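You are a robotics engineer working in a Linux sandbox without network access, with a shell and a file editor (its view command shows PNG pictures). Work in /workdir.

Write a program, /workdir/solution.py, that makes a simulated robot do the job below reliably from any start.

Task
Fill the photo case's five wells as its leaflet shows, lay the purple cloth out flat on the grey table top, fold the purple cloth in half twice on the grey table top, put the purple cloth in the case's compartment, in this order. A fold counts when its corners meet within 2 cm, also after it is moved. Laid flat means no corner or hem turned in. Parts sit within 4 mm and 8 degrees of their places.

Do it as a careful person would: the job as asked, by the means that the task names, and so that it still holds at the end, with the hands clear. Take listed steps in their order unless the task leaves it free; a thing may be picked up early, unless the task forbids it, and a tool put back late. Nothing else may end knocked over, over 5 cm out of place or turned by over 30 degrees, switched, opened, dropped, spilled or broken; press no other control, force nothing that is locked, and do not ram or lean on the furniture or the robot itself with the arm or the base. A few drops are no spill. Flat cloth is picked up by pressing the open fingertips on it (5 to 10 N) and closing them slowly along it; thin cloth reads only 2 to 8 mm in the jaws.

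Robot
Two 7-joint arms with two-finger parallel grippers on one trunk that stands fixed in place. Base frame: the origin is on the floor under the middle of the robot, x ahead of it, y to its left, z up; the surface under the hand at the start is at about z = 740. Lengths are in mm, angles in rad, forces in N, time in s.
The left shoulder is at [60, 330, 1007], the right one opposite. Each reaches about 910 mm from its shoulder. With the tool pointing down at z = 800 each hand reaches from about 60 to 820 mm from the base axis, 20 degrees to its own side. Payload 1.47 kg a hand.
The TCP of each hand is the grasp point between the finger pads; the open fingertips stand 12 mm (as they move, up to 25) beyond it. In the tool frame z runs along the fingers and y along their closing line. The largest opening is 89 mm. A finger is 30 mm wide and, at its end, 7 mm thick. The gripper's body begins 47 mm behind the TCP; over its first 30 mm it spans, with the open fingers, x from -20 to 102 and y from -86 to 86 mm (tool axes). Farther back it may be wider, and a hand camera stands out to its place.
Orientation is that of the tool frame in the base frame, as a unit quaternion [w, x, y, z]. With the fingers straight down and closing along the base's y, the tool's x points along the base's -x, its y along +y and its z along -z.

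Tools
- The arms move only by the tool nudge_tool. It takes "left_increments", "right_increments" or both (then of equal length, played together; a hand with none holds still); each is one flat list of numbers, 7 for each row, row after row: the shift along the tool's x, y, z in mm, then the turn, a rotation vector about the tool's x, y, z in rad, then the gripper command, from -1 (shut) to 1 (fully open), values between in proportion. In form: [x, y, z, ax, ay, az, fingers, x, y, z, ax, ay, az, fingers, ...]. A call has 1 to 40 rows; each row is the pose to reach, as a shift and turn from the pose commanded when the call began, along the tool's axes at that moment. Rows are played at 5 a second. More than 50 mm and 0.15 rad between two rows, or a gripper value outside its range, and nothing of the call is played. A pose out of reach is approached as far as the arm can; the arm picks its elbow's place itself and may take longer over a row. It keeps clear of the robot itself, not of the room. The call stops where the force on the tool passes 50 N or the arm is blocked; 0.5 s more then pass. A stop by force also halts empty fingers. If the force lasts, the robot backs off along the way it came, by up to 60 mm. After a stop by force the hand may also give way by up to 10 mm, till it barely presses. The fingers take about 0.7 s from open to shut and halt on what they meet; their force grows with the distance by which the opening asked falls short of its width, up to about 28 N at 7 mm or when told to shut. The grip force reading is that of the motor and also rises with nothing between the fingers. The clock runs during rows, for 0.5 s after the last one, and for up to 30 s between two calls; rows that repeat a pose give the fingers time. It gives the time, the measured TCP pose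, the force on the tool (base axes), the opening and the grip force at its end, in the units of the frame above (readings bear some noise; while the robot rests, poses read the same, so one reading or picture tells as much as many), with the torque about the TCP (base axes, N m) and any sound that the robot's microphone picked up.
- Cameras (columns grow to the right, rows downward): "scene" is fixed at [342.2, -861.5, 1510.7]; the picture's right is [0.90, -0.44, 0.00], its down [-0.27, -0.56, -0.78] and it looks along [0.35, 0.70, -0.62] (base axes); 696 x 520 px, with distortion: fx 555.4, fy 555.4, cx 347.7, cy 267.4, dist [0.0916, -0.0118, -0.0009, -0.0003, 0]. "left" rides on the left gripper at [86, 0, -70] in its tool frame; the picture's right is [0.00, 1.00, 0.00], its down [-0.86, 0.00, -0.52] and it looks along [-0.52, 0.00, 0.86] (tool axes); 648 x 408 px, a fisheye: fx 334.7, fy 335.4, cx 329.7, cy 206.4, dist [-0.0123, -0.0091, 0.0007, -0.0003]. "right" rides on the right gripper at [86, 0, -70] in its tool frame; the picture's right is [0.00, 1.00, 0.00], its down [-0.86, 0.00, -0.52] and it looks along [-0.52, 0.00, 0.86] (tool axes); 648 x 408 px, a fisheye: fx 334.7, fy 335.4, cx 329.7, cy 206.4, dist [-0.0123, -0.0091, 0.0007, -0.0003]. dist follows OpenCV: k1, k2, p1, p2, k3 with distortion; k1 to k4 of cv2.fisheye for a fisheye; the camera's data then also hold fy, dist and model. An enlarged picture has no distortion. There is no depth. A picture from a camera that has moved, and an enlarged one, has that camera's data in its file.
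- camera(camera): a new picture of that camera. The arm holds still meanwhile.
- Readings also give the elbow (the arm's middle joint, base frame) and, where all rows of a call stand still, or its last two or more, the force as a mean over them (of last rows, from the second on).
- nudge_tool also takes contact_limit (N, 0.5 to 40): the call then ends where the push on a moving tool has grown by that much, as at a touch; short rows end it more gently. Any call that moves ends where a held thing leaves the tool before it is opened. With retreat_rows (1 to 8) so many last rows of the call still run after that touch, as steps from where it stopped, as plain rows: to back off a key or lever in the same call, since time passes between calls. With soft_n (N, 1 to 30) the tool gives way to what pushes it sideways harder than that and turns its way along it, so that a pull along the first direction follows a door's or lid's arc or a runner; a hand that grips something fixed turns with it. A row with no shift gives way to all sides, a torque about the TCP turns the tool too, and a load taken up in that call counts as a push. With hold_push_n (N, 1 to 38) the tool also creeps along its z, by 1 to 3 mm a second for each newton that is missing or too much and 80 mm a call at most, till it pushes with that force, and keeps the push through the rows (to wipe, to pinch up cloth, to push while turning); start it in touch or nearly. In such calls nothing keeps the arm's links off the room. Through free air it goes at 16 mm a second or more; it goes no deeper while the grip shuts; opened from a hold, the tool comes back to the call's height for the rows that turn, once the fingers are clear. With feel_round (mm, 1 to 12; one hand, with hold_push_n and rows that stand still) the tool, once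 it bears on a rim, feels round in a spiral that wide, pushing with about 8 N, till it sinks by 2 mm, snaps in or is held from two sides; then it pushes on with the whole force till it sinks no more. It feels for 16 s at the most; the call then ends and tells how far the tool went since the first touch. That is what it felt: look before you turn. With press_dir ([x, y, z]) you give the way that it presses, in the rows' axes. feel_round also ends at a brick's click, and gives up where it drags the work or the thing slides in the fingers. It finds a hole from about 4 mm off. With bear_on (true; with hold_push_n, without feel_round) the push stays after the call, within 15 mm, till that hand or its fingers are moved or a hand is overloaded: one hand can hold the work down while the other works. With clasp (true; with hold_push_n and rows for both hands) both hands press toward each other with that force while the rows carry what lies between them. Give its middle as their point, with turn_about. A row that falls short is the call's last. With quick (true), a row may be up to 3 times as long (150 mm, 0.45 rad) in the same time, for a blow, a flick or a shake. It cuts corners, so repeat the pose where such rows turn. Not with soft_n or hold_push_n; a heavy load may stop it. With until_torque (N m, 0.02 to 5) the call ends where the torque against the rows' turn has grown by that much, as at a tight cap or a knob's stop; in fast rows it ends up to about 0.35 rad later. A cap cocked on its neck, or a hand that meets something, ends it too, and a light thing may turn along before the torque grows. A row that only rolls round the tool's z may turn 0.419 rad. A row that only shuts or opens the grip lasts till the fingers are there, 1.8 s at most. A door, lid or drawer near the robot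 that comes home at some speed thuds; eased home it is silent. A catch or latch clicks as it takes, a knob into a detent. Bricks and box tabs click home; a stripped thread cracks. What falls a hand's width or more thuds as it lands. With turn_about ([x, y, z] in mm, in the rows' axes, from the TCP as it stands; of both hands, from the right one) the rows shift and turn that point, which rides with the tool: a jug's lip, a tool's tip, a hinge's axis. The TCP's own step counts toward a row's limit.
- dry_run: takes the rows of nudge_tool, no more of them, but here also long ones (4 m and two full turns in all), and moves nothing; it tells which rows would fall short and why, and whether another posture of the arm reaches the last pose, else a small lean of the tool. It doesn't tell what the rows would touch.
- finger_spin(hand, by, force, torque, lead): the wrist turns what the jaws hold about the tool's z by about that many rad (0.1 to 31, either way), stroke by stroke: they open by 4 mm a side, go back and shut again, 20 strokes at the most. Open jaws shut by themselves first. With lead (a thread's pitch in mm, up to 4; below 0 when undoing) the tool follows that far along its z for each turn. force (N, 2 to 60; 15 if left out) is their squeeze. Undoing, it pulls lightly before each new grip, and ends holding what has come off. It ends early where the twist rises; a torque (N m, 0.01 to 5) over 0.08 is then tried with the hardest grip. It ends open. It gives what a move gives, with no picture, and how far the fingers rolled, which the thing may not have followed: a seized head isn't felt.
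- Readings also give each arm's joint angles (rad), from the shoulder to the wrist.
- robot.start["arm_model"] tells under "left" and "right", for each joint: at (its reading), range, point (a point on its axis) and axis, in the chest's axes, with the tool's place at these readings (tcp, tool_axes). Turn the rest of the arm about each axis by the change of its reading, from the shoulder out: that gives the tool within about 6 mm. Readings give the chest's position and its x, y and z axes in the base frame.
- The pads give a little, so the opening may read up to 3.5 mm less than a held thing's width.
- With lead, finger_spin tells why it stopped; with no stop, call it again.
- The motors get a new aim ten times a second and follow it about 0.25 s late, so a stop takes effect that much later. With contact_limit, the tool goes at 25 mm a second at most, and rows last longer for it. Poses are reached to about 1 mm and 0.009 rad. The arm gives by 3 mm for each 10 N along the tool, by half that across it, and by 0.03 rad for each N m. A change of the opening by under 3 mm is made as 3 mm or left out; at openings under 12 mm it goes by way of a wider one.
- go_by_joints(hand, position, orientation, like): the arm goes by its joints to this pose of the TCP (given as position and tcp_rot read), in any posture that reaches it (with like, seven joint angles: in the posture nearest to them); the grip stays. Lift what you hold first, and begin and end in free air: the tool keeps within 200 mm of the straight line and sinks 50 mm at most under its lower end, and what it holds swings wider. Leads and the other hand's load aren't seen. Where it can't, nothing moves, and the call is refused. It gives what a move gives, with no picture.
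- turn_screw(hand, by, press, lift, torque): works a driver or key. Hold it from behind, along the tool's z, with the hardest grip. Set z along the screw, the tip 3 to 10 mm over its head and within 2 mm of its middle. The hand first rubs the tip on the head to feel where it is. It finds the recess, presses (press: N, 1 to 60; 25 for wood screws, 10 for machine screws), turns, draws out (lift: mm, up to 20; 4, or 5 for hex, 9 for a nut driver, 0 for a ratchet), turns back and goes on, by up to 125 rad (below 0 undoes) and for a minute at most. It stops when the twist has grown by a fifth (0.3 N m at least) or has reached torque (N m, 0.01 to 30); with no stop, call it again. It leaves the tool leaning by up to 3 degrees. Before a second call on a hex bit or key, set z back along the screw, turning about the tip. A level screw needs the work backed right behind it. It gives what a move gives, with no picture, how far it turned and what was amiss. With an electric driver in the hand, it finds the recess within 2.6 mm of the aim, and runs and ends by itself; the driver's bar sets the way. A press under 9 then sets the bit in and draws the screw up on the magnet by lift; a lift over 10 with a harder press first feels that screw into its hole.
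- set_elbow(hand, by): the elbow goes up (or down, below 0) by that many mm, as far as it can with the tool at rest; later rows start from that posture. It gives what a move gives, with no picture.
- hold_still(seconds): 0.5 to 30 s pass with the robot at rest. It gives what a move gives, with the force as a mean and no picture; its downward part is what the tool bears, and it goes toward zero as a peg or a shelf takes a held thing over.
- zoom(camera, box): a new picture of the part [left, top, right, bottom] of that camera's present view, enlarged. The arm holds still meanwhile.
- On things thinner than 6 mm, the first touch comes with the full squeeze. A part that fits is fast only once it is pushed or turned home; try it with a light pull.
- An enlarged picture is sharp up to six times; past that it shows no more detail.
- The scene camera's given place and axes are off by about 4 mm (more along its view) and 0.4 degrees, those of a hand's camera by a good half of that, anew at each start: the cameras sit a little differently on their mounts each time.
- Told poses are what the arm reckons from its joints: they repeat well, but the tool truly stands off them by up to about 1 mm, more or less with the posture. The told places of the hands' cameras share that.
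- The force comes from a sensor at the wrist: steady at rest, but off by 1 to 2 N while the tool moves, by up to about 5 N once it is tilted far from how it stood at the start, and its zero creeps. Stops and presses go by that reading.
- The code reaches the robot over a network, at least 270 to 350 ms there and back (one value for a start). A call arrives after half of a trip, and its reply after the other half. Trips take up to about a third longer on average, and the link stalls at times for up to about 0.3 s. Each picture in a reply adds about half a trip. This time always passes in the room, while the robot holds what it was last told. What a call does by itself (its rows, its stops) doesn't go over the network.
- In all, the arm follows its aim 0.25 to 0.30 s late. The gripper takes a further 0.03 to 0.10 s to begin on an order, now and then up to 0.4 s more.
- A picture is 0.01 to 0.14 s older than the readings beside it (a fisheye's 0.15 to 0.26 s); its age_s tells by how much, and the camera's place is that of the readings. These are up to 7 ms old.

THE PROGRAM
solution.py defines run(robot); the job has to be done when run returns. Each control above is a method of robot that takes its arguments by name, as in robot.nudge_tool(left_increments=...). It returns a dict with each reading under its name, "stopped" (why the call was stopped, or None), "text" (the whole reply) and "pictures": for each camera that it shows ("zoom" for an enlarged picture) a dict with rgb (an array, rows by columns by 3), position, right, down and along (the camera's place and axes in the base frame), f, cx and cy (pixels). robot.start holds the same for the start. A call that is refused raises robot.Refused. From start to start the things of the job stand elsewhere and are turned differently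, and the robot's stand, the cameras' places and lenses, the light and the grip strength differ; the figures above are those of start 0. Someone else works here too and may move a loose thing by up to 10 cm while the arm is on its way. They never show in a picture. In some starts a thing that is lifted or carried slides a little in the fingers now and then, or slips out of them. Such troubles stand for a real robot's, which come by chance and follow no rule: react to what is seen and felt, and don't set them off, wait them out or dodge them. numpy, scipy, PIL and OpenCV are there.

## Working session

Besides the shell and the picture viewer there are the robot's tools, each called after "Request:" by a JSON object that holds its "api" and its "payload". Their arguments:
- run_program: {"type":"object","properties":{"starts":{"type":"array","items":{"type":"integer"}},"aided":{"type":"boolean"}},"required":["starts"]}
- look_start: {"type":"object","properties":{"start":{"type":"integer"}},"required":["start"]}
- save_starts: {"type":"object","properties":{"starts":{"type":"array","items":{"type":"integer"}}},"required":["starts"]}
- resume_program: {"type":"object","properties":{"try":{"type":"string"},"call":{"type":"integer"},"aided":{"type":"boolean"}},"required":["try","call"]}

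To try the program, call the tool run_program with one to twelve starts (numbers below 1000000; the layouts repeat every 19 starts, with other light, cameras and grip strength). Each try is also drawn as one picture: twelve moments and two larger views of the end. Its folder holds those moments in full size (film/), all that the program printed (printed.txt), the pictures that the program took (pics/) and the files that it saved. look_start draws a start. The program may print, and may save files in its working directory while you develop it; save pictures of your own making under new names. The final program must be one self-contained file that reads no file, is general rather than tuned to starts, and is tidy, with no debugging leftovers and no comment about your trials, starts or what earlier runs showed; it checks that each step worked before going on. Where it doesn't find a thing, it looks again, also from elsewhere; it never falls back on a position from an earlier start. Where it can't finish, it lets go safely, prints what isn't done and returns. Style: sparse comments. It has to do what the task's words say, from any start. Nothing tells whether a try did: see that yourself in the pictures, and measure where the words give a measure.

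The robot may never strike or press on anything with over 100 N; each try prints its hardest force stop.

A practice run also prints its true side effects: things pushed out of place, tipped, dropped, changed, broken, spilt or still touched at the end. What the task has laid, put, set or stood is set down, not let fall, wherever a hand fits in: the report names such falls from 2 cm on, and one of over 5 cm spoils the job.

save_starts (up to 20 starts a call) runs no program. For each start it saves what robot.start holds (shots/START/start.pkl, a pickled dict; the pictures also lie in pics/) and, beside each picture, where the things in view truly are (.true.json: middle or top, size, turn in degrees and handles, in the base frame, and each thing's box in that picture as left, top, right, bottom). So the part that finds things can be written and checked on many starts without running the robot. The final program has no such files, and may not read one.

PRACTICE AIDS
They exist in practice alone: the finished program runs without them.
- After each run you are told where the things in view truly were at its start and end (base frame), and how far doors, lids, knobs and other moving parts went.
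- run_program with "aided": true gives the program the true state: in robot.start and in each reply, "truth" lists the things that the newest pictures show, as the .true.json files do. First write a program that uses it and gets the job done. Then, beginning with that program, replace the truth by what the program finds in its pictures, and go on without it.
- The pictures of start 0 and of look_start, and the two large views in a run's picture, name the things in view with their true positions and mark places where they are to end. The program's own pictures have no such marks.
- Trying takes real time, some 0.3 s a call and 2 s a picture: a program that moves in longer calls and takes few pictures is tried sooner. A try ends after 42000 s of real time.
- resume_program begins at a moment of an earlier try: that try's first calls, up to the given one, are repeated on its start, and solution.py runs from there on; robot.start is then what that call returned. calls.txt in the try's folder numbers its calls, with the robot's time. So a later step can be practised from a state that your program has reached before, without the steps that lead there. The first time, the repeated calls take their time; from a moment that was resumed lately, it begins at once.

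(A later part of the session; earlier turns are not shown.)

View /workdir/v/a.png

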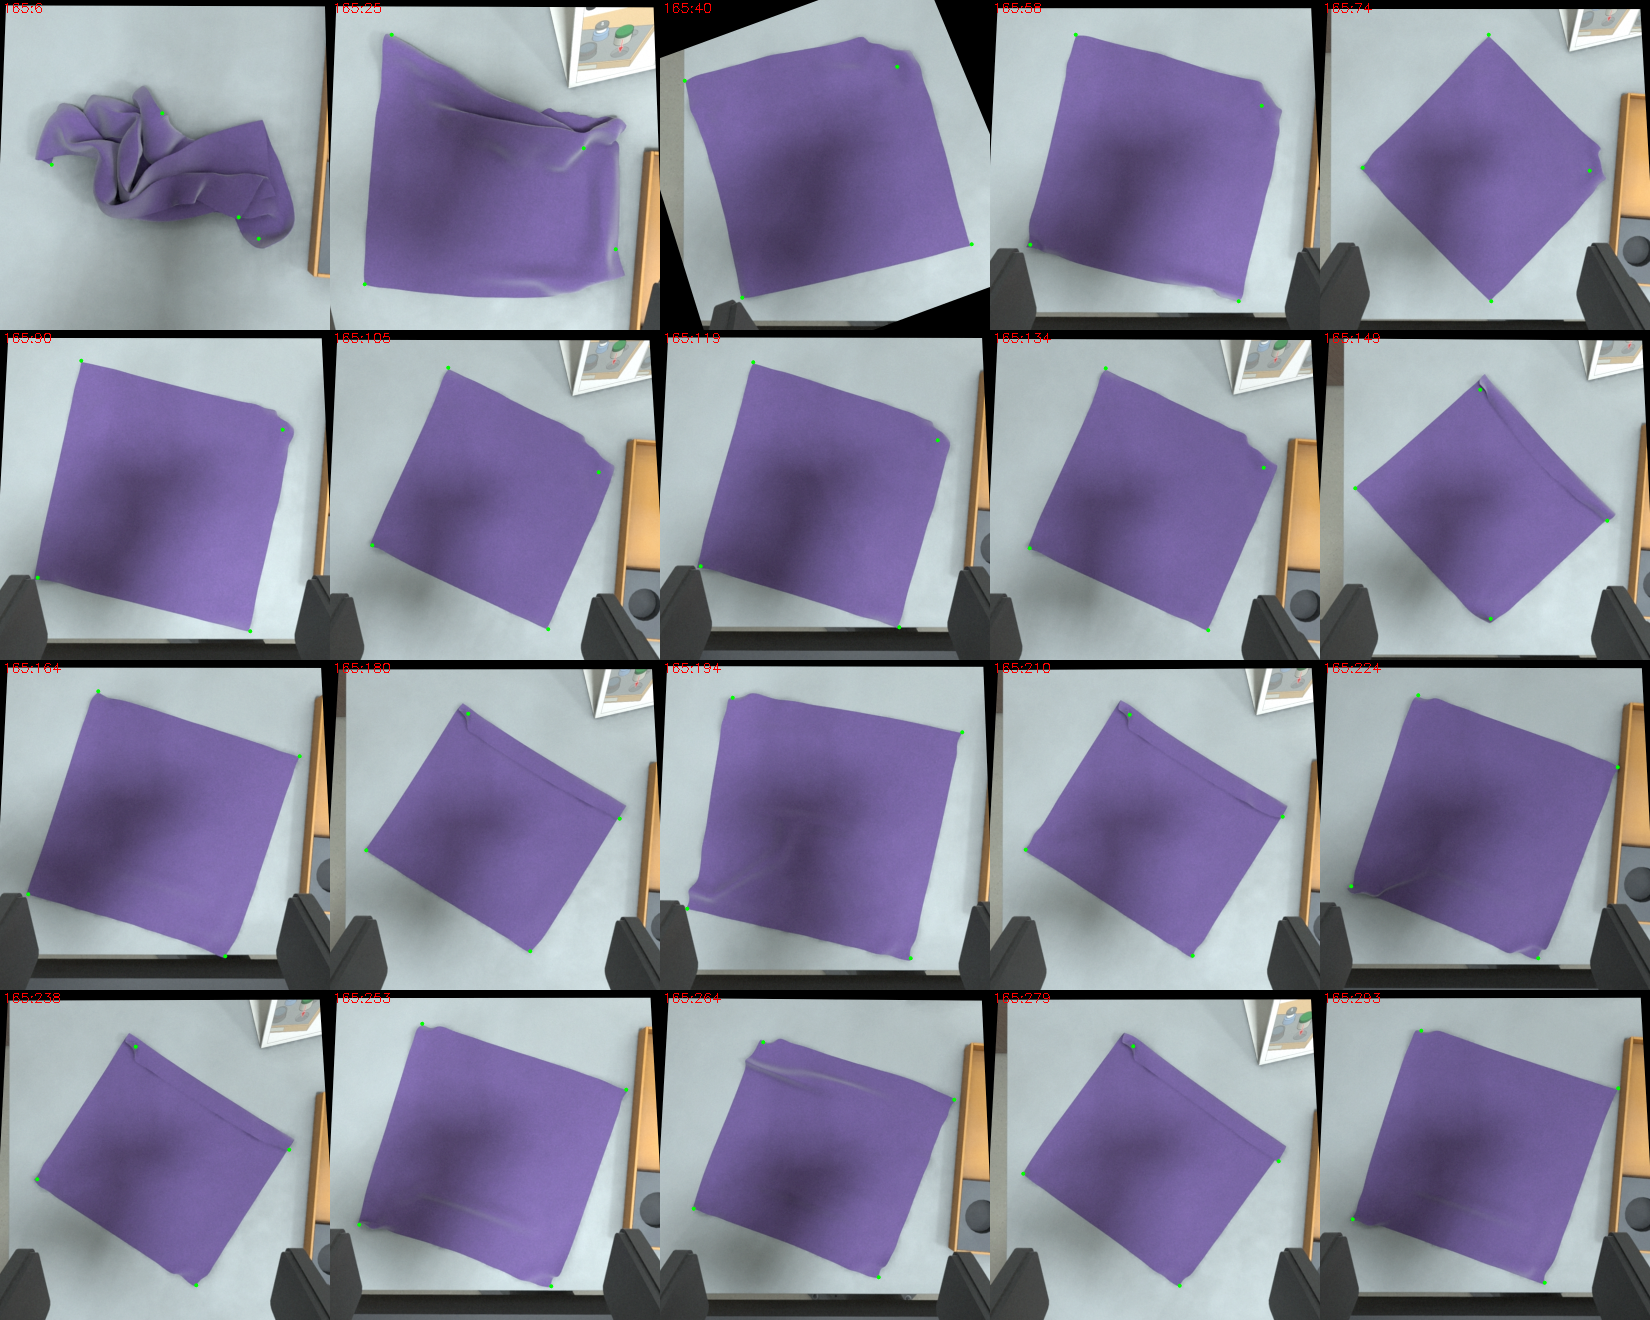

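```bash
cd /workdir && cat corners.py; cat surveys.py; sed -n 272,290p src/cloth.py; grep -B2 -A12 "neat" runs/065_start171/log.txt | grep -v "^\[" | sed -n 1,24p | cut -c1-200
```

```text
"""corners.py RUNGLOB: per spread round, each true corner's miss from the fitted corner before > after; * = pinched"""
exec(open('dev.py').read())
import re
for d in sorted(sum((glob.glob(f'runs/{g}') for g in sys.argv[1].split(',')),[])):
    L=open(d+'/log.txt').read().split('\n'); before=None; lead=None; out=[]; tag=''; cast=None
    for a,l,nx in zip(L,L[1:],L[2:]):
        if l.startswith('  neat'): lead=None; tag=' '.join(l.split()[1:]).replace('True','T').replace('False','F').replace(' ','')
        if l.startswith('  w ') and lead is None and nx.startswith('   true'):
            lead=np.array(eval(nx[8:nx.index(']]')+2]))[:,2]>950
        if not l.startswith('survey') or not nx.startswith('   true'): continue
        share=float(l.split(']')[1].split()[0]); C=np.array(eval(nx[8:nx.index(']]')+2]),float); n=int(a[1:a.index(']')]); now=None
        if share>80:
            v=load(f"{d}/pk/{n:03d}.pkl"); v.cast=colour_cast(v); s=Silhouette(v,C[:,:2].mean(0),742)
            now=[f"{np.linalg.norm(s.edges[:,0]-c[:2],axis=1).min():.0f}{'^' if c[2]>743 else ''}" for c in C]
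            if tag and lead is not None and lead.sum()==2:
                f=lambda k:' '.join(f"{i}:{before[i] if before else '-'}>{now[i]}" for i in range(4) if lead[i]==k)
                out.append(f"@{n} {tag} {share:.0f}% L[{f(True)}] T[{f(False)}]")
        before=now; tag=''
    print('==',d[5:]); print('\n'.join(out))
"""surveys.py RUNGLOB size [first last]: one row per start"""
exec(open('dev.py').read())
rows=[]; S=int(sys.argv[2]); sl=slice(*map(int,sys.argv[3:5])) if len(sys.argv)>4 else slice(int(sys.argv[3]),None) if len(sys.argv)>3 else slice(None)
for d in sorted(sum((glob.glob(f'runs/{g}') for g in sys.argv[1].split(',')),[]),key=lambda d:(d[5:8],int(d.split('start')[-1]))):
    ims=[]; L=open(d+'/log.txt').read().split('\n')
    for a,l in zip(L,L[1:]):
        if not l.startswith('survey'): continue
        v=load(f"{d}/pk/{int(a[1:a.index(']')]):03d}.pkl")
        c=v.on_plane(v.size/2,742)[:2]; r=max(norm(v.on_plane(v.size*[0,.5],742)[:2]-c),150)
        g=np.linspace(r,-r,2*S); P=at(np.dstack(np.meshgrid(c[0]+g,c[1]+g,indexing='ij')),742)
        im=cv2.remap(v.rgb[:,:,::-1].copy(),np.float32(v.project(P)),None,cv2.INTER_LINEAR); im=np.uint8(255*(im/255)**0.8)
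        if 'purple cloth' in v.truth:
            for q in v.truth['purple cloth']['own_corners']: cv2.circle(im,(int(S-(q[1]-c[1])/r*S),int(S-(q[0]-c[0])/r*S)),4,(0,255,0),-1)
        im=cv2.resize(im,(S,S),interpolation=cv2.INTER_AREA); cv2.putText(im,f"{d.split('start')[-1]}:{v.n}",(2,12),0,.45,(0,0,255),1); ims.append(im)
    rows.append(ims[sl])
n=max(map(len,rows)); rows=[r+[np.zeros((S,S,3),np.uint8)]*(n-len(r)) for r in rows]
cv2.imwrite('v/a.png',np.hstack([np.vstack(r) for r in rows]) if len(rows)>n else np.vstack([np.hstack(r) for r in rows]))
                # In a heap the folds make smooth outlines, and a gathered hem a frilly one.
                arc = shape.between(*pair)
                yield (doubt + 3.5 - frills[arc].mean() / 6 + abs(2 * len(arc) - 0.58 * CLOTH_SIDE) / 70 + (first.angle + second.angle) / 100
                       + shape.bulge(*pair) / 80), [(tip.inside, facing([first.xy, second.xy])) for tip in pair]

    def spread(self, shape, whim, over, inset):
        """Take the two tips likeliest to be the ends of a hem, pull them taut and draw the cloth over the table, if `over` on its other face."""
        robot, grasps, sure = self.robot, [], set()
        for doubt, spots in self.hems(shape, inset):
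            if norm(spots[0][0] - spots[1][0]) > 80 and min(shape.depth(xy) for xy, _ in spots) > 6:
                ways = self.planner.grasps(bearing(spots[1][0] - spots[0][0]) - 90 + 180 * over, 50,
                                           [(xy, closing + 180 * over) for xy, closing in spots])
                sure.update(ways if doubt < 1.0 and shape.share > 0.75 else [])
                cost = 3 * doubt + whim * self.chance.random()
                grasps += [(cost, grasp) for grasp in ways]
        brink = self.room.table.centre[0] - self.room.table.half[0]
        sheet = Sheet(CLOTH_SIDE - 42, 328 - inset, 90, 18, SLANT if over else -SLANT, brink)

        def lure(centres, goal):
   true [[456, 253, 741], [487, 131, 741], [344, 104, 741], [334, 107, 741]] 0.25 803.0 d [126, 146, 10, 190, 186, 155]
  way 9.9 [('r', [491.0, 131.0], 105), ('l', [474.0, 240.0], -75)] 9 -> [650.0, 190.0] 0 [[0, 0, 0, 0, 0, 0, 0], [10, 10, 10, 10, 10, 15, 16]]
  neat same 0 [np.float64(7.164907415482695)] 7.2
  pinched [3.2, 3.2]
   true [[469, 262, 740], [489, 148, 746], [348, 106, 741], [338, 109, 741]] 0.24 796.0 d [116, 147, 10, 201, 197, 156]
  lifted [2.8, 3.2]
  w [2.8, 3.2]
   true [[372, 268, 1064], [379, 154, 1065], [396, 101, 864], [350, 183, 850]] 0.1 1111.0 d [114, 209, 95, 231, 262, 219]
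--
   true [[646, 225, 741], [685, 39, 748], [436, -37, 756], [393, 137, 741]] 0.49 785.0 d [190, 260, 180, 268, 336, 308]
  way 22.3 [('l', [612.0, 173.0], 181), ('r', [419.0, 130.0], 201)] -257 -> [485.0, 375.0] 105 [[-10, -10, -17, -17, -17, -15, -8], [-10, -10, -10, -10, -9, -9, 0]]
  neat same 105 [np.float64(14.873723608902548)] 14.0
  pinched [2.0, 2.0]
   true [[640, 243, 741], [685, 39, 748], [434, -37, 756], [401, 126, 743]] 0.5 783.0 d [209, 262, 167, 266, 348, 297]
  lifted [2.0, 2.0]
  w [2.0, 2.0]
   true [[680, 72, 1046], [729, 32, 830], [492, -25, 764], [474, -41, 1071]] 0.14 1095.0 d [225, 253, 308, 236, 353, 358]
  span 205.2 [2.0, 2.0]
--
   true [[570, 467, 731], [663, 210, 750], [415, 64, 741], [310, 385, 745]] 0.85 763.0 d [274, 288, 338, 273, 432, 394]
  way 8.7 [('l', [333.0, 369.0], -72), ('r', [425.0, 93.0], -71)] -161 -> [335.0, 185.0] 180 [[0, 0, 0, 0, 0, 0, 0], [-10, -10, -17, -17, -16, -15, -8]]
  neat same 180 [np.float64(2.376010659506529)] 2.4
  pinched [2.5, 3.5]
   true [[543, 466, 731], [658, 210, 748], [434, 73, 741], [333, 377, 760]] 0.79 766.0 d [281, 263, 321, 230, 408, 366]
```

```bash
cd /workdir && sed -i "s/tag=' '.join(l.split()\[1:\])/tag=' '.join(l.split()[1:3])/" corners.py && timeout 570 python3 corners.py '055*,063*,064*,065*' > v/corners.txt; cat v/corners.txt | cut -c1-110 | tr '\n' '|' | sed 's/|==/\n==/g; s/same//g' | cut -c1-1200
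```

```text
== 055_start123|@40 90 93% L[2:->78 3:->5] T[0:->3 1:->84^]|@69 0 102% L[0:3>4 3:11>7] T[1:87>6 2:65>4]|@191 0 80% L[2:->35 3:->53] T[0:->4 1:->12]|@224 0 80% L[2:->28 3:->48] T[0:->2 1:->12]|@242 0 80% L[2:28>37 3:48>53] T[0:2>1 1:12>13]|@259 0 91% L[0:1>1 3:53>45] T[1:13>5 2:37>34]|@275 0 103% L[0:1>3 1:5>5] T[2:34>6 3:45>5^]|@420 deep0 83% L[2:->6 3:->76] T[0:->37 1:->22^]
== 055_start124|@91 0 94% L[1:->22 2:->10^] T[0:->6^ 3:->3^]|@106 0 99% L[0:6^>3 1:22>21^] T[2:10^>9^ 3:3^>4^]|@120 0 101% L[0:3>4 3:4^>2] T[1:21^>7^ 2:9^>9^]|@195 0 83% L[2:->67 3:->25] T[0:->7 1:->14^]|@212 0 85% L[2:67>66 3:25>22] T[0:7>8 1:14^>1^]|@260 0 88% L[1:->49^ 2:->4^] T[0:->32^ 3:->12^]|@275 0 101% L[2:4^>3^ 3:12^>12^] T[0:32^>6^ 1:49^>7]|@407 0 87% L[2:->77 3:->11^] T[0:->3^ 1:->13^]
== 055_start125|@126 105 98% L[0:->2 3:->7] T[1:->7 2:->2]|@345 0 98% L[1:->8 2:->7^] T[0:->8^ 3:->23^]
== 055_start127|@40 105 81% L[2:->60 3:->33] T[0:->22 1:->12]|@56 0 102% L[0:22>3 1:12>6] T[2:60>5 3:33>4]|@199 105 98% L[1:->11^ 2:->4] T[0:->9^ 3:->1^]|@334 0 100% L[1:11^>12^ 2:29>3^] T[0:8>4 3:60>5^]|@420 deep0 89% L[1:->23 2:->26] T[0:->5 3:->2^]|@437 0 88% L[1:23>30 2:26>9^] T[0:5>5 3:2^>3^]|@454 0 87% L[1:30>26 2:9^>30^] T[0:5>4 3:3^>3^]
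== 055_start129|@149 165 96% L[0:->13^ 3:->9] T[1:->6 2:->6]|@177 0 101% L[1:3>9 2:5>4] T[0:13^>7^ 3:15>5]|@329 0 81% L[2:->61^ 3:->29^] T[0:->10 1:->38^]|@345 165 92% L[0:10>11 3:29^>41^] T[1:38^>3^ 2:61^>4^]|@359 0 101% L[1:3^>11^ 2:4^>1^] T[0:11>7 3:41^>25^]
== 055_start130|@38 0 91% L[1:->57^ 2:->28] T[0:->12 3:->1]|@66 0 99% L[2:29>19 3:1>4] T[0:9>3 1:59^>24^]|@96 0 101% L[2:7>6 3:4>2] T[0:4>2 1:21^>19^]|@329 0 83% L[2:->69^ 3:->11] T[0:->0 1:->22^]|@345 0 99% L[0:0>7 3:11>8] T[1:22^>17^ 2:69^>5]|@361 0 101% L[0:7>3^ 3:8>6] T[1:17^>2^ 2:5>5]
== 055_start132|@54 90 100% L[2:->5 3:->3^] T[0:->3 1:->3]|@182 90 82% L[0:->39 1:->24^] T[2:->19 3:->21]|@197 0 100% L[1:24^>26 2:19>4] T[0:39>4 3:21>13^]|@220 0 101% L[1:40>27 2:4>2] T[0:3>3^ 3:12^>13^]|@244 0 101% L[1:23>19 2:2>1] T[0:2^>3^ 3:13^>13^]|@440 90 90% L[1:->42^ 2:->16^] T[0:->6^ 3:->6]|@455 0 96% L[0:6^>0^ 3:6>15] T[1:42^>3^ 2:16^>6]
== 055_start133|@189 0 93% L[0:->27^ 3:->24^] T[1:->21^ 2:->6]|@205 0 97% L[2:6>6 3:24^>10] T[0:27^>9^ 1:21^>21^]|@236 0 101% L[1:9^>8^ 2:5>1^] T[0:8^>3^ 3:9>4]
== 055_start134|@39 90 81% L[2:->47 3:->24] T[0:->16 1:->5]|@56 0 92% L[0:16>7 3:24>34] T[1:5>3^ 2:47>6]|@85 0 96% L[0:1>9 3:10>4] T[1:3^>2^ 2:13>5]|@100 0 100% L[0:9>3 1:2^>25^] T[2:5>5 3:4>2]|@214 0 89% L[0:->23 1:->27] T[2:->2 3:->2^]|@230 0 88% L[0:23>26 1:27>24^] T[2:2>3 3:2^>2^]|@247 0 88% L[0:26>30^ 1:24^>25^] T[2:3>3 3:2^>1]|@262 0 88% L[0:30^>31^ 1:25^>17^] T[2:3>3 3:1>0]|@280 OVER0 91% L[2:3>20^ 3:0>36^] T[0:31^>4^ 1:17^>11^]|@305 0 89% L[1:7^>9^ 2:21^>29^] T[0:4^>5^ 3:36^>30^]|@320 0 101% L[0:5^>4^ 1:9^>6^] T[2:29^>10^ 3:30^>18^]
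== 055_start136|@90 0 102% L[0:->7^ 1:->1^] T[2:->5 3:->5]|@105 0 102% L[0:7^>2^ 1:1^>2^] T[2:5>3 3:5>4^]
== 055_start137|@54 deep0 86% L[2:->32 3:->23] T[0:->3 1:->3^]|@71 0 87% L[2:32>28 3:23>25] T[0:3>3 1:3^>3^]|@87 0 88% L[2:28>26 3:25>28] T[0:3>2 1:3^>3^]|@102 0 88% L[2:26>32 3:28>31] T[0:2>2 1:3^>3^]|@117 OVER0 91% L[0:2>17 1:3^>30^] T[2:32>3 3:31>3]|@317 0 99% L[2:->9 3:->21^] T[0:->2 1:->2]
== 055_start138|@86 180 88% L[2:->19^ 3:->27^] T[0:->1^ 1:->4^]|@101 0 98% L[0:1^>8 1:4^>7] T[2:19^>6 3:27^>1]|@117 0 94% L[0:8>10 1:7>14] T[2:6>3 3:1>2]|@142 0 95% L[0:10>6 1:12>28] T[2:8>5 3:2>1]|@158 0 91% L[0:6>20 1:28>39] T[2:5>3 3:1>2]|@183 OVER0 88% L[2:5^>36^ 3:3>23] T[0:13^>0^ 1:42>14^]|@200 0 84% L[2:36^>40 3:23>16^] T[0:0^>1^ 1:14^>19^]|@216 0 81% L[2:40>24^ 3:16^>22] T[0:1^>1^ 1:19^>9^]|@233 0 81% L[1:9^>5^ 2:24^>19^] T[0:1^>3^ 3:22>31]|@249 0 99% L[0:3^>3^ 1:5^>16^] T[2:19^>2 3:31>3]
== 063_start139|@53 90 94% L[0:->16^ 3:->10] T[1:->56 2:->5]|@77 180 90% L[2:8>32^ 3:2>26^] T[0:11^>8^ 1:72>58]|@92 0 98% L[0:8^>9^ 1:58>68] T[2:32^>29^ 3:26^>5]|@119 90 101% L[0:9^>6^ 3:6>4] T[1:66^>10 2:21^>6]
== 063_start140|@81 180 91% L[2:->21^ 3:->23^] T[0:->9 1:->58]|@96 0 97% L[0:9>7 1:58>64] T[2:21^>2 3:23^>8]|@120 180 90% L[2:19>29^ 3:6>48^] T[0:12>6 1:79>55^]|@135 0 96% L[1:55^>10 2:29^>14^] T[0:6>4 3:48^>4]|@150 180 99% L[0:4>10 3:4>3] T[1:10>12 2:14^>10^]|@173 0 102% L[1:11>9 2:9^>9^] T[0:8>2^ 3:8>1]
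== 063_start141|@43 90 91% L[0:->6^ 3:->3] T[1:->50 2:->5]|@80 180 100% L[2:6>4 3:1>4] T[0:15>5 1:40>31]|@103 90 98% L[0:6>5 3:3>2] T[1:33>33 2:5>6]|@137 0 97% L[1:39>29 2:7>3] T[0:4>5 3:2>4]|@151 0 100% L[2:3>3 3:4>1] T[0:5>5 1:29>4]
== 063_start142|@55 0 96% L[0:->8 1:->64] T[2:->4 3:->4]|@79 165 100% L[2:5>4 3:3>3] T[0:11>4 1:77>58]|@105 0 102% L[0:9>2 1:49>6] T[2:9>2 3:21>4]
== 063_start143|@56 180 91% L[0:->6 3:->18] T[1:->4 2:->4]|@71 0 101% L[1:4>5 2:4>4] T[0:6>2 3:18>7]
== 063_start144|@38 180 100% L[2:->5 3:->5] T[0:->6 1:->5]|@276 105 84% L[0:->6 3:->22^] T[1:->6^ 2:->70]
== 063_start145|@23 0 86% L[0:->7 1:->28] T[2:->6 3:->8]|@38 180 102% L[2:6>2 3:8>6] T[0:7>7 1:28>4]
== 063_start146|@39 165 83% L[2:->51 3:->12^] T[0:->4 1:->19^]|@54 345 92% L[0:4>4 3:12^>15^] T[1:19^>2 2:51>13]|@70 165 101% L[1:2>1 2:13>2] T[0:4>2 3:15^>1]
== 063_start147|@41 165 88% L[2:->10 3:->28] T[0:->56 1:->5]|@56 300 100% L[1:5>30 2:10>9] T[0:56>2 3:28>1]|@72 165 101% L[0:2>4 3:1>8] T[1:30>5 2:9>9]
== 063_start148|@45 165 91% L[0:->24^ 3:->7] T[1:->21 2:->7^]|@61 345 103% L[1:21>5 2:7^>8^] T[0:24^>14 3:7>2]
== 063_start149|@84 180 87% L[1:->6 2:->17] T[0:->12 3:->30^]|@101 0 99% L[0:12>1 1:6>2] T[2:17>5^ 3:30^>17^]
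== 063_start150|@55 0 88% L[0:->45 3:->20] T[1:->4 2:->5]|@72 180 102% L[1:4>5 2:5>6] T[0:45>7 3:20>0^]|@124 0 100% L[0:5>13^ 3:2^>5^] T[1:8>7 2:3>5]|@141 180 102% L[1:7>5 2:5>6] T[0:13^>3^ 3:5^>3^]
== 064_start151|@37 180 89% L[2:->45 3:->6] T[0:->5^ 1:->32]|@52 0 100% L[0:5^>7 1:32>37] T[2:45>3 3:6>4]|@67 180 101% L[2:3>1 3:4>3] T[0:7>5 1:37>29]|@83 0 102% L[0:5>3^ 1:29>16] T[2:1>1 3:3>3]|@305 90 100% L[2:->4 3:->8] T[0:->2^ 1:->25]
== 064_start152|@71 0 95% L[0:19>22 3:17^>18] T[1:2>7 2:7>7]|@87 180 100% L[1:7>8 2:7>10] T[0:22>2 3:18>8^]|@102 0 101% L[0:2>4 3:8^>5^] T[1:8>6 2:10>6]|@277 0 88% L[0:->30^ 1:->45^] T[2:->4 3:->10^]|@292 180 100% L[2:4>0 3:10^>8^] T[0:30^>3^ 1:45^>28]
== 064_start153|@55 0 90% L[0:->10 3:->32] T[1:->5^ 2:->33]|@72 0 102% L[0:10>5 1:5^>12^] T[2:33>2 3:32>4^]|@261 0 87% L[0:->45 1:->34] T[2:->4 3:->3^]|@276 180 102% L[2:4>4 3:3^>4] T[0:45>2 1:34>5]
== 064_start154|@38 180 86% L[2:->5 3:->38] T[0:->38 1:->7]|@54 0 101% L[1:7>2 2:5>6] T[0:38>7 3:38>6]
== 064_start155|@139 0 99% L[0:38>5 3:22^>12] T[1:89>32^ 2:30>4]|@155 0 101% L[2:4>4 3:12>7] T[0:5>4 1:32^>15^]
== 064_start156|@38 165 92% L[2:->23 3:->35^] T[0:->8 1:->4]|@53 345 102% L[0:8>4 1:4>14^] T[2:23>1 3:35^>32]|@69 165 100% L[2:1>2 3:32>32] T[0:4>5 1:14^>13^]|@83 345 101% L[0:5>6 1:13^>20^] T[2:2>0 3:32>28]|@97 165 92% L[2:0>22^ 3:28>19] T[0:6>6 1:20^>16^]|@112 345 93% L[0:6>28^ 1:16^>27^] T[2:22^>2 3:19>6]|@128 165 89% L[2:2>6^ 3:6>18^] T[0:28^>7 1:27^>18^]|@143 345 93% L[0:7>30^ 1:18^>41^] T[2:6^>3 3:18^>2]|@159 OVER0 104% L[2:3>5^ 3:2>20^] T[0:30^>3 1:41^>12]|@179 345 102% L[1:12>6 2:5^>1] T[0:3>4 3:20^>20^]
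== 064_start157|@23 0 81% L[0:->24 1:->41] T[2:->1 3:->7]|@39 180 99% L[2:1>14^ 3:7>5] T[0:24>9 1:41>7^]|@159 deep180 89% L[2:->33 3:->33] T[0:->5 1:->6^]|@175 0 102% L[0:5>7^ 1:6^>7^] T[2:33>5 3:33>7]
== 064_start158|@38 165 96% L[2:->45 3:->8] T[0:->2^ 1:->13]|@53 0 103% L[0:2^>1 1:13>4] T[2:45>6 3:8>8]|@139 deep165 90% L[2:->38 3:->35] T[0:->7^ 1:->5]|@153 0 104% L[0:7^>2^ 1:5>5] T[2:38>5 3:35>7]|@170 0 105% L[1:5>6 2:5>5] T[0:2^>7^ 3:7>7]
== 064_start159|@65 180 83% L[2:1>14 3:2>5] T[0:14>10 1:70>88]|@83 0 82% L[0:10>10 1:88>57] T[2:14>47 3:5>29]|@98 180 87% L[2:47>33^ 3:29>47^] T[0:10>7 1:57>4^]|@113 0 102% L[1:4^>6^ 2:33^>8^] T[0:7>5 3:47^>7]
== 064_start160|
== 064_start161|@55 0 85% L[0:->28 3:->28] T[1:->1 2:->1]|@69 180 100% L[1:1>8 2:1>2] T[0:28>12^ 3:28>11^]
== 064_start162|@53 0 99% L[0:->20 1:->29] T[2:->5 3:->5]|@70 0 103% L[1:29>5 2:5>10] T[0:20>3 3:5>12]|@287 deep180 88% L[2:->34 3:->31] T[0:->6^ 1:->4^]|@302 0 104% L[0:6^>14^ 1:4^>4] T[2:34>4 3:31>12]
== 065_start163|@54 105 97% L[0:->12 3:->2] T[1:->55 2:->8]|@83 0 100% L[1:53>47^ 2:10>8] T[0:10>5 3:6>3]|@97 0 102% L[2:8>4 3:3>6] T[0:5>1 1:47^>5]
== 065_start164|@39 180 83% L[2:->32^ 3:->23^] T[0:->9 1:->2]|@54 0 97% L[0:9>19 1:2>19] T[2:32^>3 3:23^>1]|@69 180 100% L[2:3>4 3:1>2] T[0:19>1 1:19>3]
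== 065_start165|@40 105 98% L[0:->10 3:->7] T[1:->56 2:->4]|@58 165 99% L[2:4>6 3:7>14^] T[0:10>4 1:56>47]|@74 330 100% L[0:4>2 1:47>51] T[2:6>4 3:14^>8^]|@90 165 101% L[2:4>2 3:8^>7^] T[0:2>1 1:51>30]|@105 330 100% L[0:1>3 1:30>46] T[2:2>3 3:7^>6^]|@119 165 101% L[2:3>1 3:6^>7^] T[0:3>2 1:46>35]|@134 330 100% L[0:2>3 1:35>38] T[2:1>2 3:7^>6^]|@149 OVER315 91% L[2:2>15 3:6^>26^] T[0:3>2 1:38>22^]|@164 165 102% L[0:2>2^ 1:22^>10^] T[2:15>1^ 3:26^>8]|@180 330 92% L[2:1^>24 3:8>21^] T[0:2^>3^ 1:10^>7^]|@194 165 98% L[0:3^>7 1:7^>4^] T[2:24>2^ 3:21^>14]|@210 330 91% L[2:2^>17^ 3:14>28^] T[0:7>2^ 1:4^>6^]|@224 165 99% L[0:2^>2^ 1:6^>12^] T[2:17^>5^ 3:28^>10]|@238 330 91% L[2:5^>18 3:10>26^] T[0:2^>10^ 1:12^>9^]|@253 165 99% L[0:10^>11^ 1:9^>10] T[2:18>3^ 3:26^>8]|@279 330 91% L[2:10^>27 3:18>31^] T[0:6>4 1:9^>7^]|@293 165 99% L[0:4>5^ 1:7^>3^] T[2:27>5^ 3:31^>16]
== 065_start166|@57 0 91% L[0:->8 1:->27] T[2:->3^ 3:->6^]|@73 105 98% L[0:8>14 3:6^>2^] T[1:27>8 2:3^>4^]|@90 0 94% L[0:14>5 1:8>22^] T[2:4^>8^ 3:2^>1^]|@105 165 99% L[2:8^>2^ 3:1^>9^] T[0:5>8 1:22^>11^]|@121 0 98% L[0:8>8 1:11^>13] T[2:2^>5^ 3:9^>6^]|@137 165 100% L[2:5^>6^ 3:6^>7^] T[0:8>6 1:13>9^]|@152 0 101% L[0:6>7 1:9^>9^] T[2:6^>5 3:7^>4]
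== 065_start167|@38 165 80% L[0:->66 3:->15] T[1:->6 2:->3]|@54 345 99% L[1:6>7 2:3>8^] T[0:66>3 3:15>1]|@68 165 100% L[0:3>6^ 3:1>5] T[1:7>1 2:8^>3^]|@82 345 97% L[1:1>8 2:3^>8^] T[0:6^>5 3:5>1]|@98 165 100% L[0:5>8^ 3:1>1] T[1:8>1 2:8^>2^]|@112 345 100% L[1:1>2 2:2^>4^] T[0:8^>6^ 3:1>4]
== 065_start168|@54 180 101% L[2:->7^ 3:->5] T[0:->4 1:->3]
== 065_start169|@53 180 95% L[2:8>4 3:14>7] T[0:13>7 1:59>8]|@68 0 99% L[0:7>6 1:8>9] T[2:4>3 3:7>1]|@87 0 100% L[1:9>5 2:3>4] T[0:6>3 3:1>3]
== 065_start170|@37 90 91% L[0:->35 3:->7] T[1:->10 2:->7]|@51 180 98% L[2:7>4^ 3:7>4] T[0:35>6 1:10>24]|@66 0 99% L[0:6>8 1:24>26^] T[2:4^>2^ 3:4>3]|@82 0 100% L[1:26^>35 2:2^>3^] T[0:8>4 3:3>3]|@98 0 99% L[2:3^>10^ 3:3>13] T[0:4>2 1:35>3]|@114 0 100% L[0:2>3 3:13>1] T[1:3>2 2:10^>2]|Traceback (most recent call last):
  File "/workdir/corners.py", line 14, in <module>
    now=[f"{np.linalg.norm(s.edges[:,0]-c[:2],axis=1).min():.0f}{'^' if c[2]>743 else ''}" for c in C]
                           ^^^^^^^
    val = self.func(instance)
  File "clothsee.py", line 83, in edges
AttributeError: 'Silhouette' object has no attribute 'outline'
```

```bash
cd /workdir && python3 story.py '06[34]*' | sed 's/ | /\n/g' | grep -E "==|F2|STOW| T" | tr '\n' '|' | sed 's/|==/\n==/g' | cut -c1-700; grep -n -A22 "def tidy" v/src_063/cloth.py v/src_064/cloth.py | cut -c1-220 | head -60; cat v/scoops.py | head -20
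```

```text
== runs/063_start139|215/43m F25.6[2.5,4.7]206[2.5,2.8] 26 max32|224/43m T78 26 max32|235/44m STOW 25 max32|249/44m STOW 25 max32|262/45m STOW 25 max32|277/46m STOW 25 max32|289/46m STOW 25 max32|304/47m STOW 25 max32
== runs/063_start140
== runs/063_start141|223/45m F24.4[3.1,4.0]214[2.7,4.0] 26 max17|237/46m T60[0.0] 25 max17|257/47m STOW[0.0] 25 max17|278/49m STOW[0.0] 25 max16|292/49m STOW 25 max16
== runs/063_start142|191/38m F24.9[0.0,4.3]179 46 max340
== runs/063_start143|143/33m F24.0[12.8,4.0]134[12.8,4.0] 31 max131|161/35m T60[2.3] 31 max132
== runs/063_start144|122/24m F22.7[2.7,2.7]112[2.7,2.7] 26 max30|128/24m T60 26 max30|139/25m STOW 25 max30|153/25m STOW 25 max30|166/26m STOW 25 max30|178/26m STOW 25 max30|192/27m STOW 25 max30|205/27m STOW 25 max30
== runs/063_start145|120/23m F24.3[3.2,4.3]111[3.2,4.3] 26 max15|135/25m T60[3.2] 26 max16|155/28m STOW[3.2] 26 max12
== runs/063_start146|148/33m F26.5[11.9,3.2]139[12.4,3.2] 28 max98|162/34m T60[0.0] 28 max98
== runs/063_start147|139/32m F23.2[8.8,3.2]129[8.8,2.8] 26 max27|156/34m T60[3.2] 26 max26|174/36m STOW[3.2] 26 max14
== runs/063_start148|143/29m F24.7[3.7,4.3]134[3.1,4.3] 27 max16|158/31m T60[3.1] 26 max17|178/33m STOW[3.1] 26 max10
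== runs/063_start149|181/43m F24.7[3.2,2.5]171[3.2,2.5] 26 max25|195/44m T60[0.0] 26 max25|211/45m STOW[0.0] 25 max25|232/47m STOW[0.0] 25 max25|255/48m STOW[0.0] 25 max25|276/49m STOW[0.0] 25 max25
== runs/063_start150|178/38m F24.0[1.9,3.5]168[1.9,3.5] 29 max142|195/40m T78[1.9] 29 max137
== runs/064_start151|123/21m F24.3[2.0,4.3]113 36 max256|161/28m F23.9[2.3,2.0]151 37 max260|197/34m F22.3[3.1,2.3]187 34 max242|231/39m F22.3[3.9,2.3]221 37 max256|257/44m F2AGAINd180°[5.1,2.3][2.3,2.3][2.3,2.3](306)[2.3,2.3] 53 max364
== runs/064_start152|145/24m F26.8[3.2,2.4]135 36 max251|182/31m F24.4[4.0,2.4]172 34 max195
== runs/064_start153|119/19m F21.5[1.5,1.5]109 40 max295|154/23m F22.3[2.3,2.3]143 40 max305|190/28m F22.7[2.7,2.7]180 27 max260|317/51m F24.9[1.9,2.7]306 35 max244
== runs/064_start154|105/16m F24.3[3.5,4.3]94 38 max272|142/21m F24.9[3.2,4.9]131 35 max247|176/26m F22.7[2.7,2.7]165 36 max251|213/31m F24.1[2.4,4.1]203 36 max253|253/37m F25.7[3.5,5.7]242 35 max244|289/42m F25.7[3.2,5.1]278 39 max278|325/48m F22.4[2.4,2.4]314[2.4,2.4] 25 max20|344/50m STOW 25 max7
== runs/064_start155|211/39m F25.4[3.1,2.7]201 33 max227|251/46m F2AGAINd0°[2.7,3.7][2.7,3.7][2.7,3.7](305)[2.7,3.7] 49 max354
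== runs/064_start156|219/39m F25.2[3.6,4.3]209 35 max227|255/46m F24.8[3.6,4.8]244[3.6,4.3] 26 max30|277/49m STOW[3.2] 26 max35
== runs/064_start157|97/16m F22.8[3.8,2.8]87 34 max227|133/21m F24.9[3.1,4.9]123 33 max222|159/26m F2AGAINd180°[2.4,2.1][2.4,2.1][2.4,2.1](304)[2.4,2.1] 89 z0,12,0,0 435,426|224/38m F23.1[3.8,2.8]214 37 max246|258/44m F24.5[3.5,4.5]248 33 max209|291/51m F23.5[3.1,2.1]280[3.1,2.1] 26 max32|310/53m STOW 27 max34|326/55m STOW 27 max33|341/56m STOW 27 max33
== runs/064_start158|101/16m F21.9[1.9,1.9]91 38 max264|207/33m F21.9[1.9,1.9]197 41 max271|244/40m F25.7[0.0,1.9]233 45 max320|278/46m F24.9[0.0,1.9]267 47 max341|325/52m F29.7[0.0,7.3]314 46 max340
== runs/064_start159|155/28m F21.7[2.4,1.7]145 39 max277|189/33m F22.9[3.1,2.9]179 34 max246
== runs/064_start160
== runs/064_start161|122/19m F22.9[3.6,2.9]112 34 max230|156/24m F24.3[4.3,4.3]146 33 max229|192/31m F24.9[6.8,2.3]182 32 max217|224/37m F24.9[4.3,4.9]214 37 max256|259/42m F25.2[3.6,3.6]249 33 max224|294/49m F24.3[3.2,4.3]282[3.2,4.3] 26 max23|313/51m STOW 26 max25
== runs/064_start162|118/18m F22.1[2.1,2.1]108 36 max255|159/25m F22.1[2.7,2.1]144!snag 38 max265|193/31m F2AGAINd0°[2.7,3.3][2.7,3.3][2.7,3.3](303)[2.7,3.3] 52 max352|
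v/src_063/cloth.py:457:    def tidy(self, shape, height=60, far=TIDY_PULL):
v/src_063/cloth.py-458-        """Draw the folded cloth a little way by its crease, which pulls hidden pleats out; False if there is no room."""
v/src_063/cloth.py-459-        room, ways = self.room, []
v/src_063/cloth.py-460-        for grasp, swing, pull in product(self.by_the_nose(shape), (0, 15, -15, 30, -30), (far, TIDY_PULL, 45)):
v/src_063/cloth.py-461-            ahead = grasp.ahead + swing
v/src_063/cloth.py-462-            places = [grasp.middle + run * heading(ahead + swing / 2) for run in (20, pull - 24, pull)]
v/src_063/cloth.py-463-            lying = Box(places[-1] - 72 * heading(ahead), ahead, 170, 170).outline(4)
v/src_063/cloth.py-464-            if room.case.gap(places[-1]) > 64 and room.table.gap(lying).max() < -10 and all(thing.gap(lying).min() > 10 for thing in room.furniture()):
v/src_063/cloth.py-465-                frames = [grasp.frame(xy, grasp.ahead + share * swing, z, 0, SLANT) for xy, share, z in zip(places, (0.3, 0.8, 1), (height, height, 12))]
v/src_063/cloth.py-466-                if steered := self.planner.steer(grasp, [grasp.start] + frames):
v/src_063/cloth.py-467-                    ways.append((steered[0] + abs(swing) / 15 - pull / 15, grasp, steered[1], lying.mean(0), ahead))
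v/src_063/cloth.py-468-        if ways:
v/src_063/cloth.py-469-            _, grasp, route, centre, ahead = min(ways, key=lambda way: way[0])
v/src_063/cloth.py-470-            say("  tidy", height, norm(centre - shape.centre), round(ahead - grasp.ahead))
v/src_063/cloth.py-471-            if self.scoop(grasp, route, shape):
v/src_063/cloth.py-472-                room.cloth, self.ahead = centre, ahead
v/src_063/cloth.py-473-                self.lay(route, 1, 32)
v/src_063/cloth.py-474-        return bool(ways)
v/src_063/cloth.py-475-
v/src_063/cloth.py-476-    def is_strip(self, shape):
v/src_063/cloth.py-477-        return shape.is_oblong((150, 180), (320, 358), 10, 22)
v/src_063/cloth.py-478-
v/src_063/cloth.py-479-    def is_packet(self, shape):
import re,glob,sys,numpy as np
for d in sorted(sum((glob.glob('runs/'+g) for g in sys.argv[1].split(',')),[])):
    L=open(d+'/log.txt').read().split('\n'); last=None; pend=None
    for i,l in enumerate(L):
        if l.startswith('survey') and L[i+1].startswith('   true'):
            c=L[i+1]; C=np.array(eval(c[8:c.index(']]')+2]),float); top=float(c[c.index(']]')+2:].split()[1]); sp=np.linalg.norm(C[:,None]-C,axis=2).max(); n=L[i-1].split(']')[0][1:]
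            if pend: print(d[5:],pend,'->',round(sp),round(top-741),'z',int(C[:,2].mean()-741)); pend=None
            last=(n,round(sp),round(top-741))
        if 'scooped' in l or 'nipped' in l: pend=(last,l.strip()[:30],L[i-1].split(']')[0][1:])
```

```bash
cd /workdir && for s in 164 167 168 169 170 171 172 173 175; do echo == $s; grep -E "STRIP|REP (hang |seen|base |early |e60 )" runs/065_start$s/log.txt | sed 's/\.0\b//g; s/, /,/g' | cut -c1-110; done
```

```text
== 164
  STRIP lat [-0,-6,2,4] along [172,179,-168,-173] z [0,0,0,0]
  REP hang fwd [14,8,-9,-12] lat [1,-4,2,2] z [22,13,13,22] max 25 [2.7,3.1]
  REP base fwd [10,-3,-6,-2] lat [3,-3,-1,1] z [0,0,0,3] max 17 [3.1,3.1]
  REP early fwd [11,-2,-7,-2] lat [3,-2,-2,1] z [0,0,0,3] max 18 [2.7,2.7]
  REP seen fwd [12,-1,-8,-3] lat [4,-1,-2,-1] z [0,0,0,3] max 21 [88.9,32]
  REP seen fwd [4,-3,-3,1] lat [3,-2,-2,0] z [5,5,6,8] max 9 [88.9,88.9]
== 167
  STRIP lat [2,-0,-1,-0] along [172,176,-168,-175] z [3,2,0,1]
  REP hang fwd [13,9,-6,-17] lat [7,-1,0,-6] z [25,15,15,18] max 34 [3.6,3.9]
  REP base fwd [8,-5,-3,-0] lat [4,-3,0,-1] z [0,0,0,1] max 14 [3.6,3.9]
  REP early fwd [6,-3,-4,1] lat [3,-0,-1,-2] z [0,0,0,1] max 11 [3.1,3.9]
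  REP e60 fwd [6,-3,-4,1] lat [3,-0,-2,-1] z [0,0,0,1] max 12 [3.1,2.9]
  REP seen fwd [10,-6,-6,1] lat [6,-1,-2,-2] z [0,0,0,1] max 18 [88.9,31.7]
  REP seen fwd [8,-5,-4,0] lat [2,3,-1,-4] z [5,5,6,7] max 13 [88.9,88.9]
== 168
  STRIP lat [-4,-6,6,4] along [176,169,-172,-169] z [0,0,0,1]
  REP hang fwd [11,7,-1,-18] lat [0,-2,1,1] z [25,21,21,27] max 29 [3.1,2.8]
  REP base fwd [6,-5,-5,4] lat [1,-6,3,2] z [0,0,0,1] max 13 [3.1,2.8]
  REP early fwd [5,-5,-5,5] lat [0,-4,2,2] z [0,0,0,1] max 12 [3.1,2.8]
  REP e60 fwd [5,-5,-7,7] lat [1,-2,-0,1] z [0,0,0,1] max 14 [3.1,2.8]
  REP seen fwd [7,-7,-7,7] lat [2,-4,-0,1] z [0,0,0,1] max 15 [88.7,32.5]
== 169
  STRIP lat [1,-1,-0,1] along [167,171,-172,-176] z [4,6,0,0]
  REP hang fwd [11,11,-10,-12] lat [4,1,-4,-0] z [24,18,14,20] max 25 [3.3,2.6]
  REP early fwd [9,-3,-6,-0] lat [3,-0,-3,-0] z [0,0,1,2] max 16 [3.6,2.6]
  REP e60 fwd [8,-3,-7,2] lat [1,2,-4,2] z [0,0,2,3] max 16 [3.3,2.6]
  REP seen fwd [32,-13,-16,-4] lat [-23,9,5,8] z [-1,0,1,2] max 55 [88.4,31.7]
  REP seen fwd [10,-4,-9,3] lat [1,3,-1,-3] z [6,5,7,9] max 18 [88.4,88.4]
== 170
  STRIP lat [-3,-5,3,4] along [157,175,-171,-171] z [1,2,3,5]
  REP hang fwd [8,10,-7,-11] lat [-3,-2,0,4] z [35,17,16,25] max 25 [4.8,3.6]
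  REP e60 fwd [15,-4,-8,-2] lat [1,-1,-2,2] z [7,3,10,10] max 23 [4.4,3.6]
  REP base fwd [14,-2,-6,-5] lat [0,2,-2,0] z [3,4,8,8] max 21 [4.4,3.6]
  REP seen fwd [13,-2,-6,-5] lat [0,3,-2,-1] z [4,3,8,9] max 20 [88.4,31.9]
  REP seen fwd [1,-2,-2,3] lat [-0,2,-3,1] z [8,9,15,15] max 8 [88.4,88.8]
== 171
  STRIP lat [6,-12,1,4] along [171,151,-173,-169] z [15,0,0,15]
  REP seen fwd [3,-1,-4,3] lat [-6,1,4,0] z [0,6,6,27] max 28 [88.8,32]
  REP seen fwd [-1,-2,-0,3] lat [1,1,3,-5] z [5,10,11,25] max 21 [88.8,86.5]
== 172
  STRIP lat [1,-2,-1,2] along [173,170,-169,-172] z [0,0,0,0]
  REP hang fwd [11,5,2,-17] lat [1,-3,-0,2] z [16,15,11,19] max 28 [2.8,5.6]
  REP base fwd [8,1,-4,-4] lat [1,-4,2,2] z [0,0,0,1] max 12 [3.2,5.6]
  REP early fwd [8,2,-6,-4] lat [2,-4,0,2] z [0,0,0,1] max 13 [3.2,5.6]
  REP e60 no way
  REP seen fwd [6,1,-4,-3] lat [1,-5,1,3] z [0,0,0,1] max 10 [88.8,32.4]
  REP seen fwd [1,0,-3,1] lat [1,-4,0,3] z [5,5,6,7] max 8 [88.8,88.8]
== 173
  STRIP lat [3,1,-2,-2] along [171,173,-172,-174] z [2,2,0,3]
  STRIP lat [4,-12,4,4] along [172,164,-169,-175] z [2,6,0,0]
  REP seen fwd [10,6,-11,-4] lat [7,-18,6,5] z [0,-1,1,4] max 30 [88.7,32.5]
  REP seen fwd [3,-2,-2,2] lat [2,-6,2,1] z [5,5,9,10] max 9 [88.7,88.7]
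== 175
  STRIP lat [-1,-1,2,-1] along [171,175,-171,-167] z [7,0,0,3]
  REP hang fwd [17,14,-13,-18] lat [-1,2,4,-6] z [24,6,11,20] max 36 [2.7,2.4]
  REP base fwd [11,-8,-7,4] lat [-6,4,0,1] z [0,0,2,5] max 22 [2.7,2.4]
  REP early fwd [10,-8,-7,5] lat [-8,5,1,2] z [0,0,2,4] max 22 [2.7,2.4]
  REP e60 fwd [8,-8,-8,7] lat [-9,5,1,3] z [0,0,3,6] max 21 [2.4,2.4]
  REP seen fwd [11,-8,-10,7] lat [-7,4,-1,4] z [0,0,4,4] max 23 [88.4,31.6]
  REP seen fwd [10,-6,-9,5] lat [-1,5,1,-5] z [5,5,10,11] max 19 [88.4,88.4]
```

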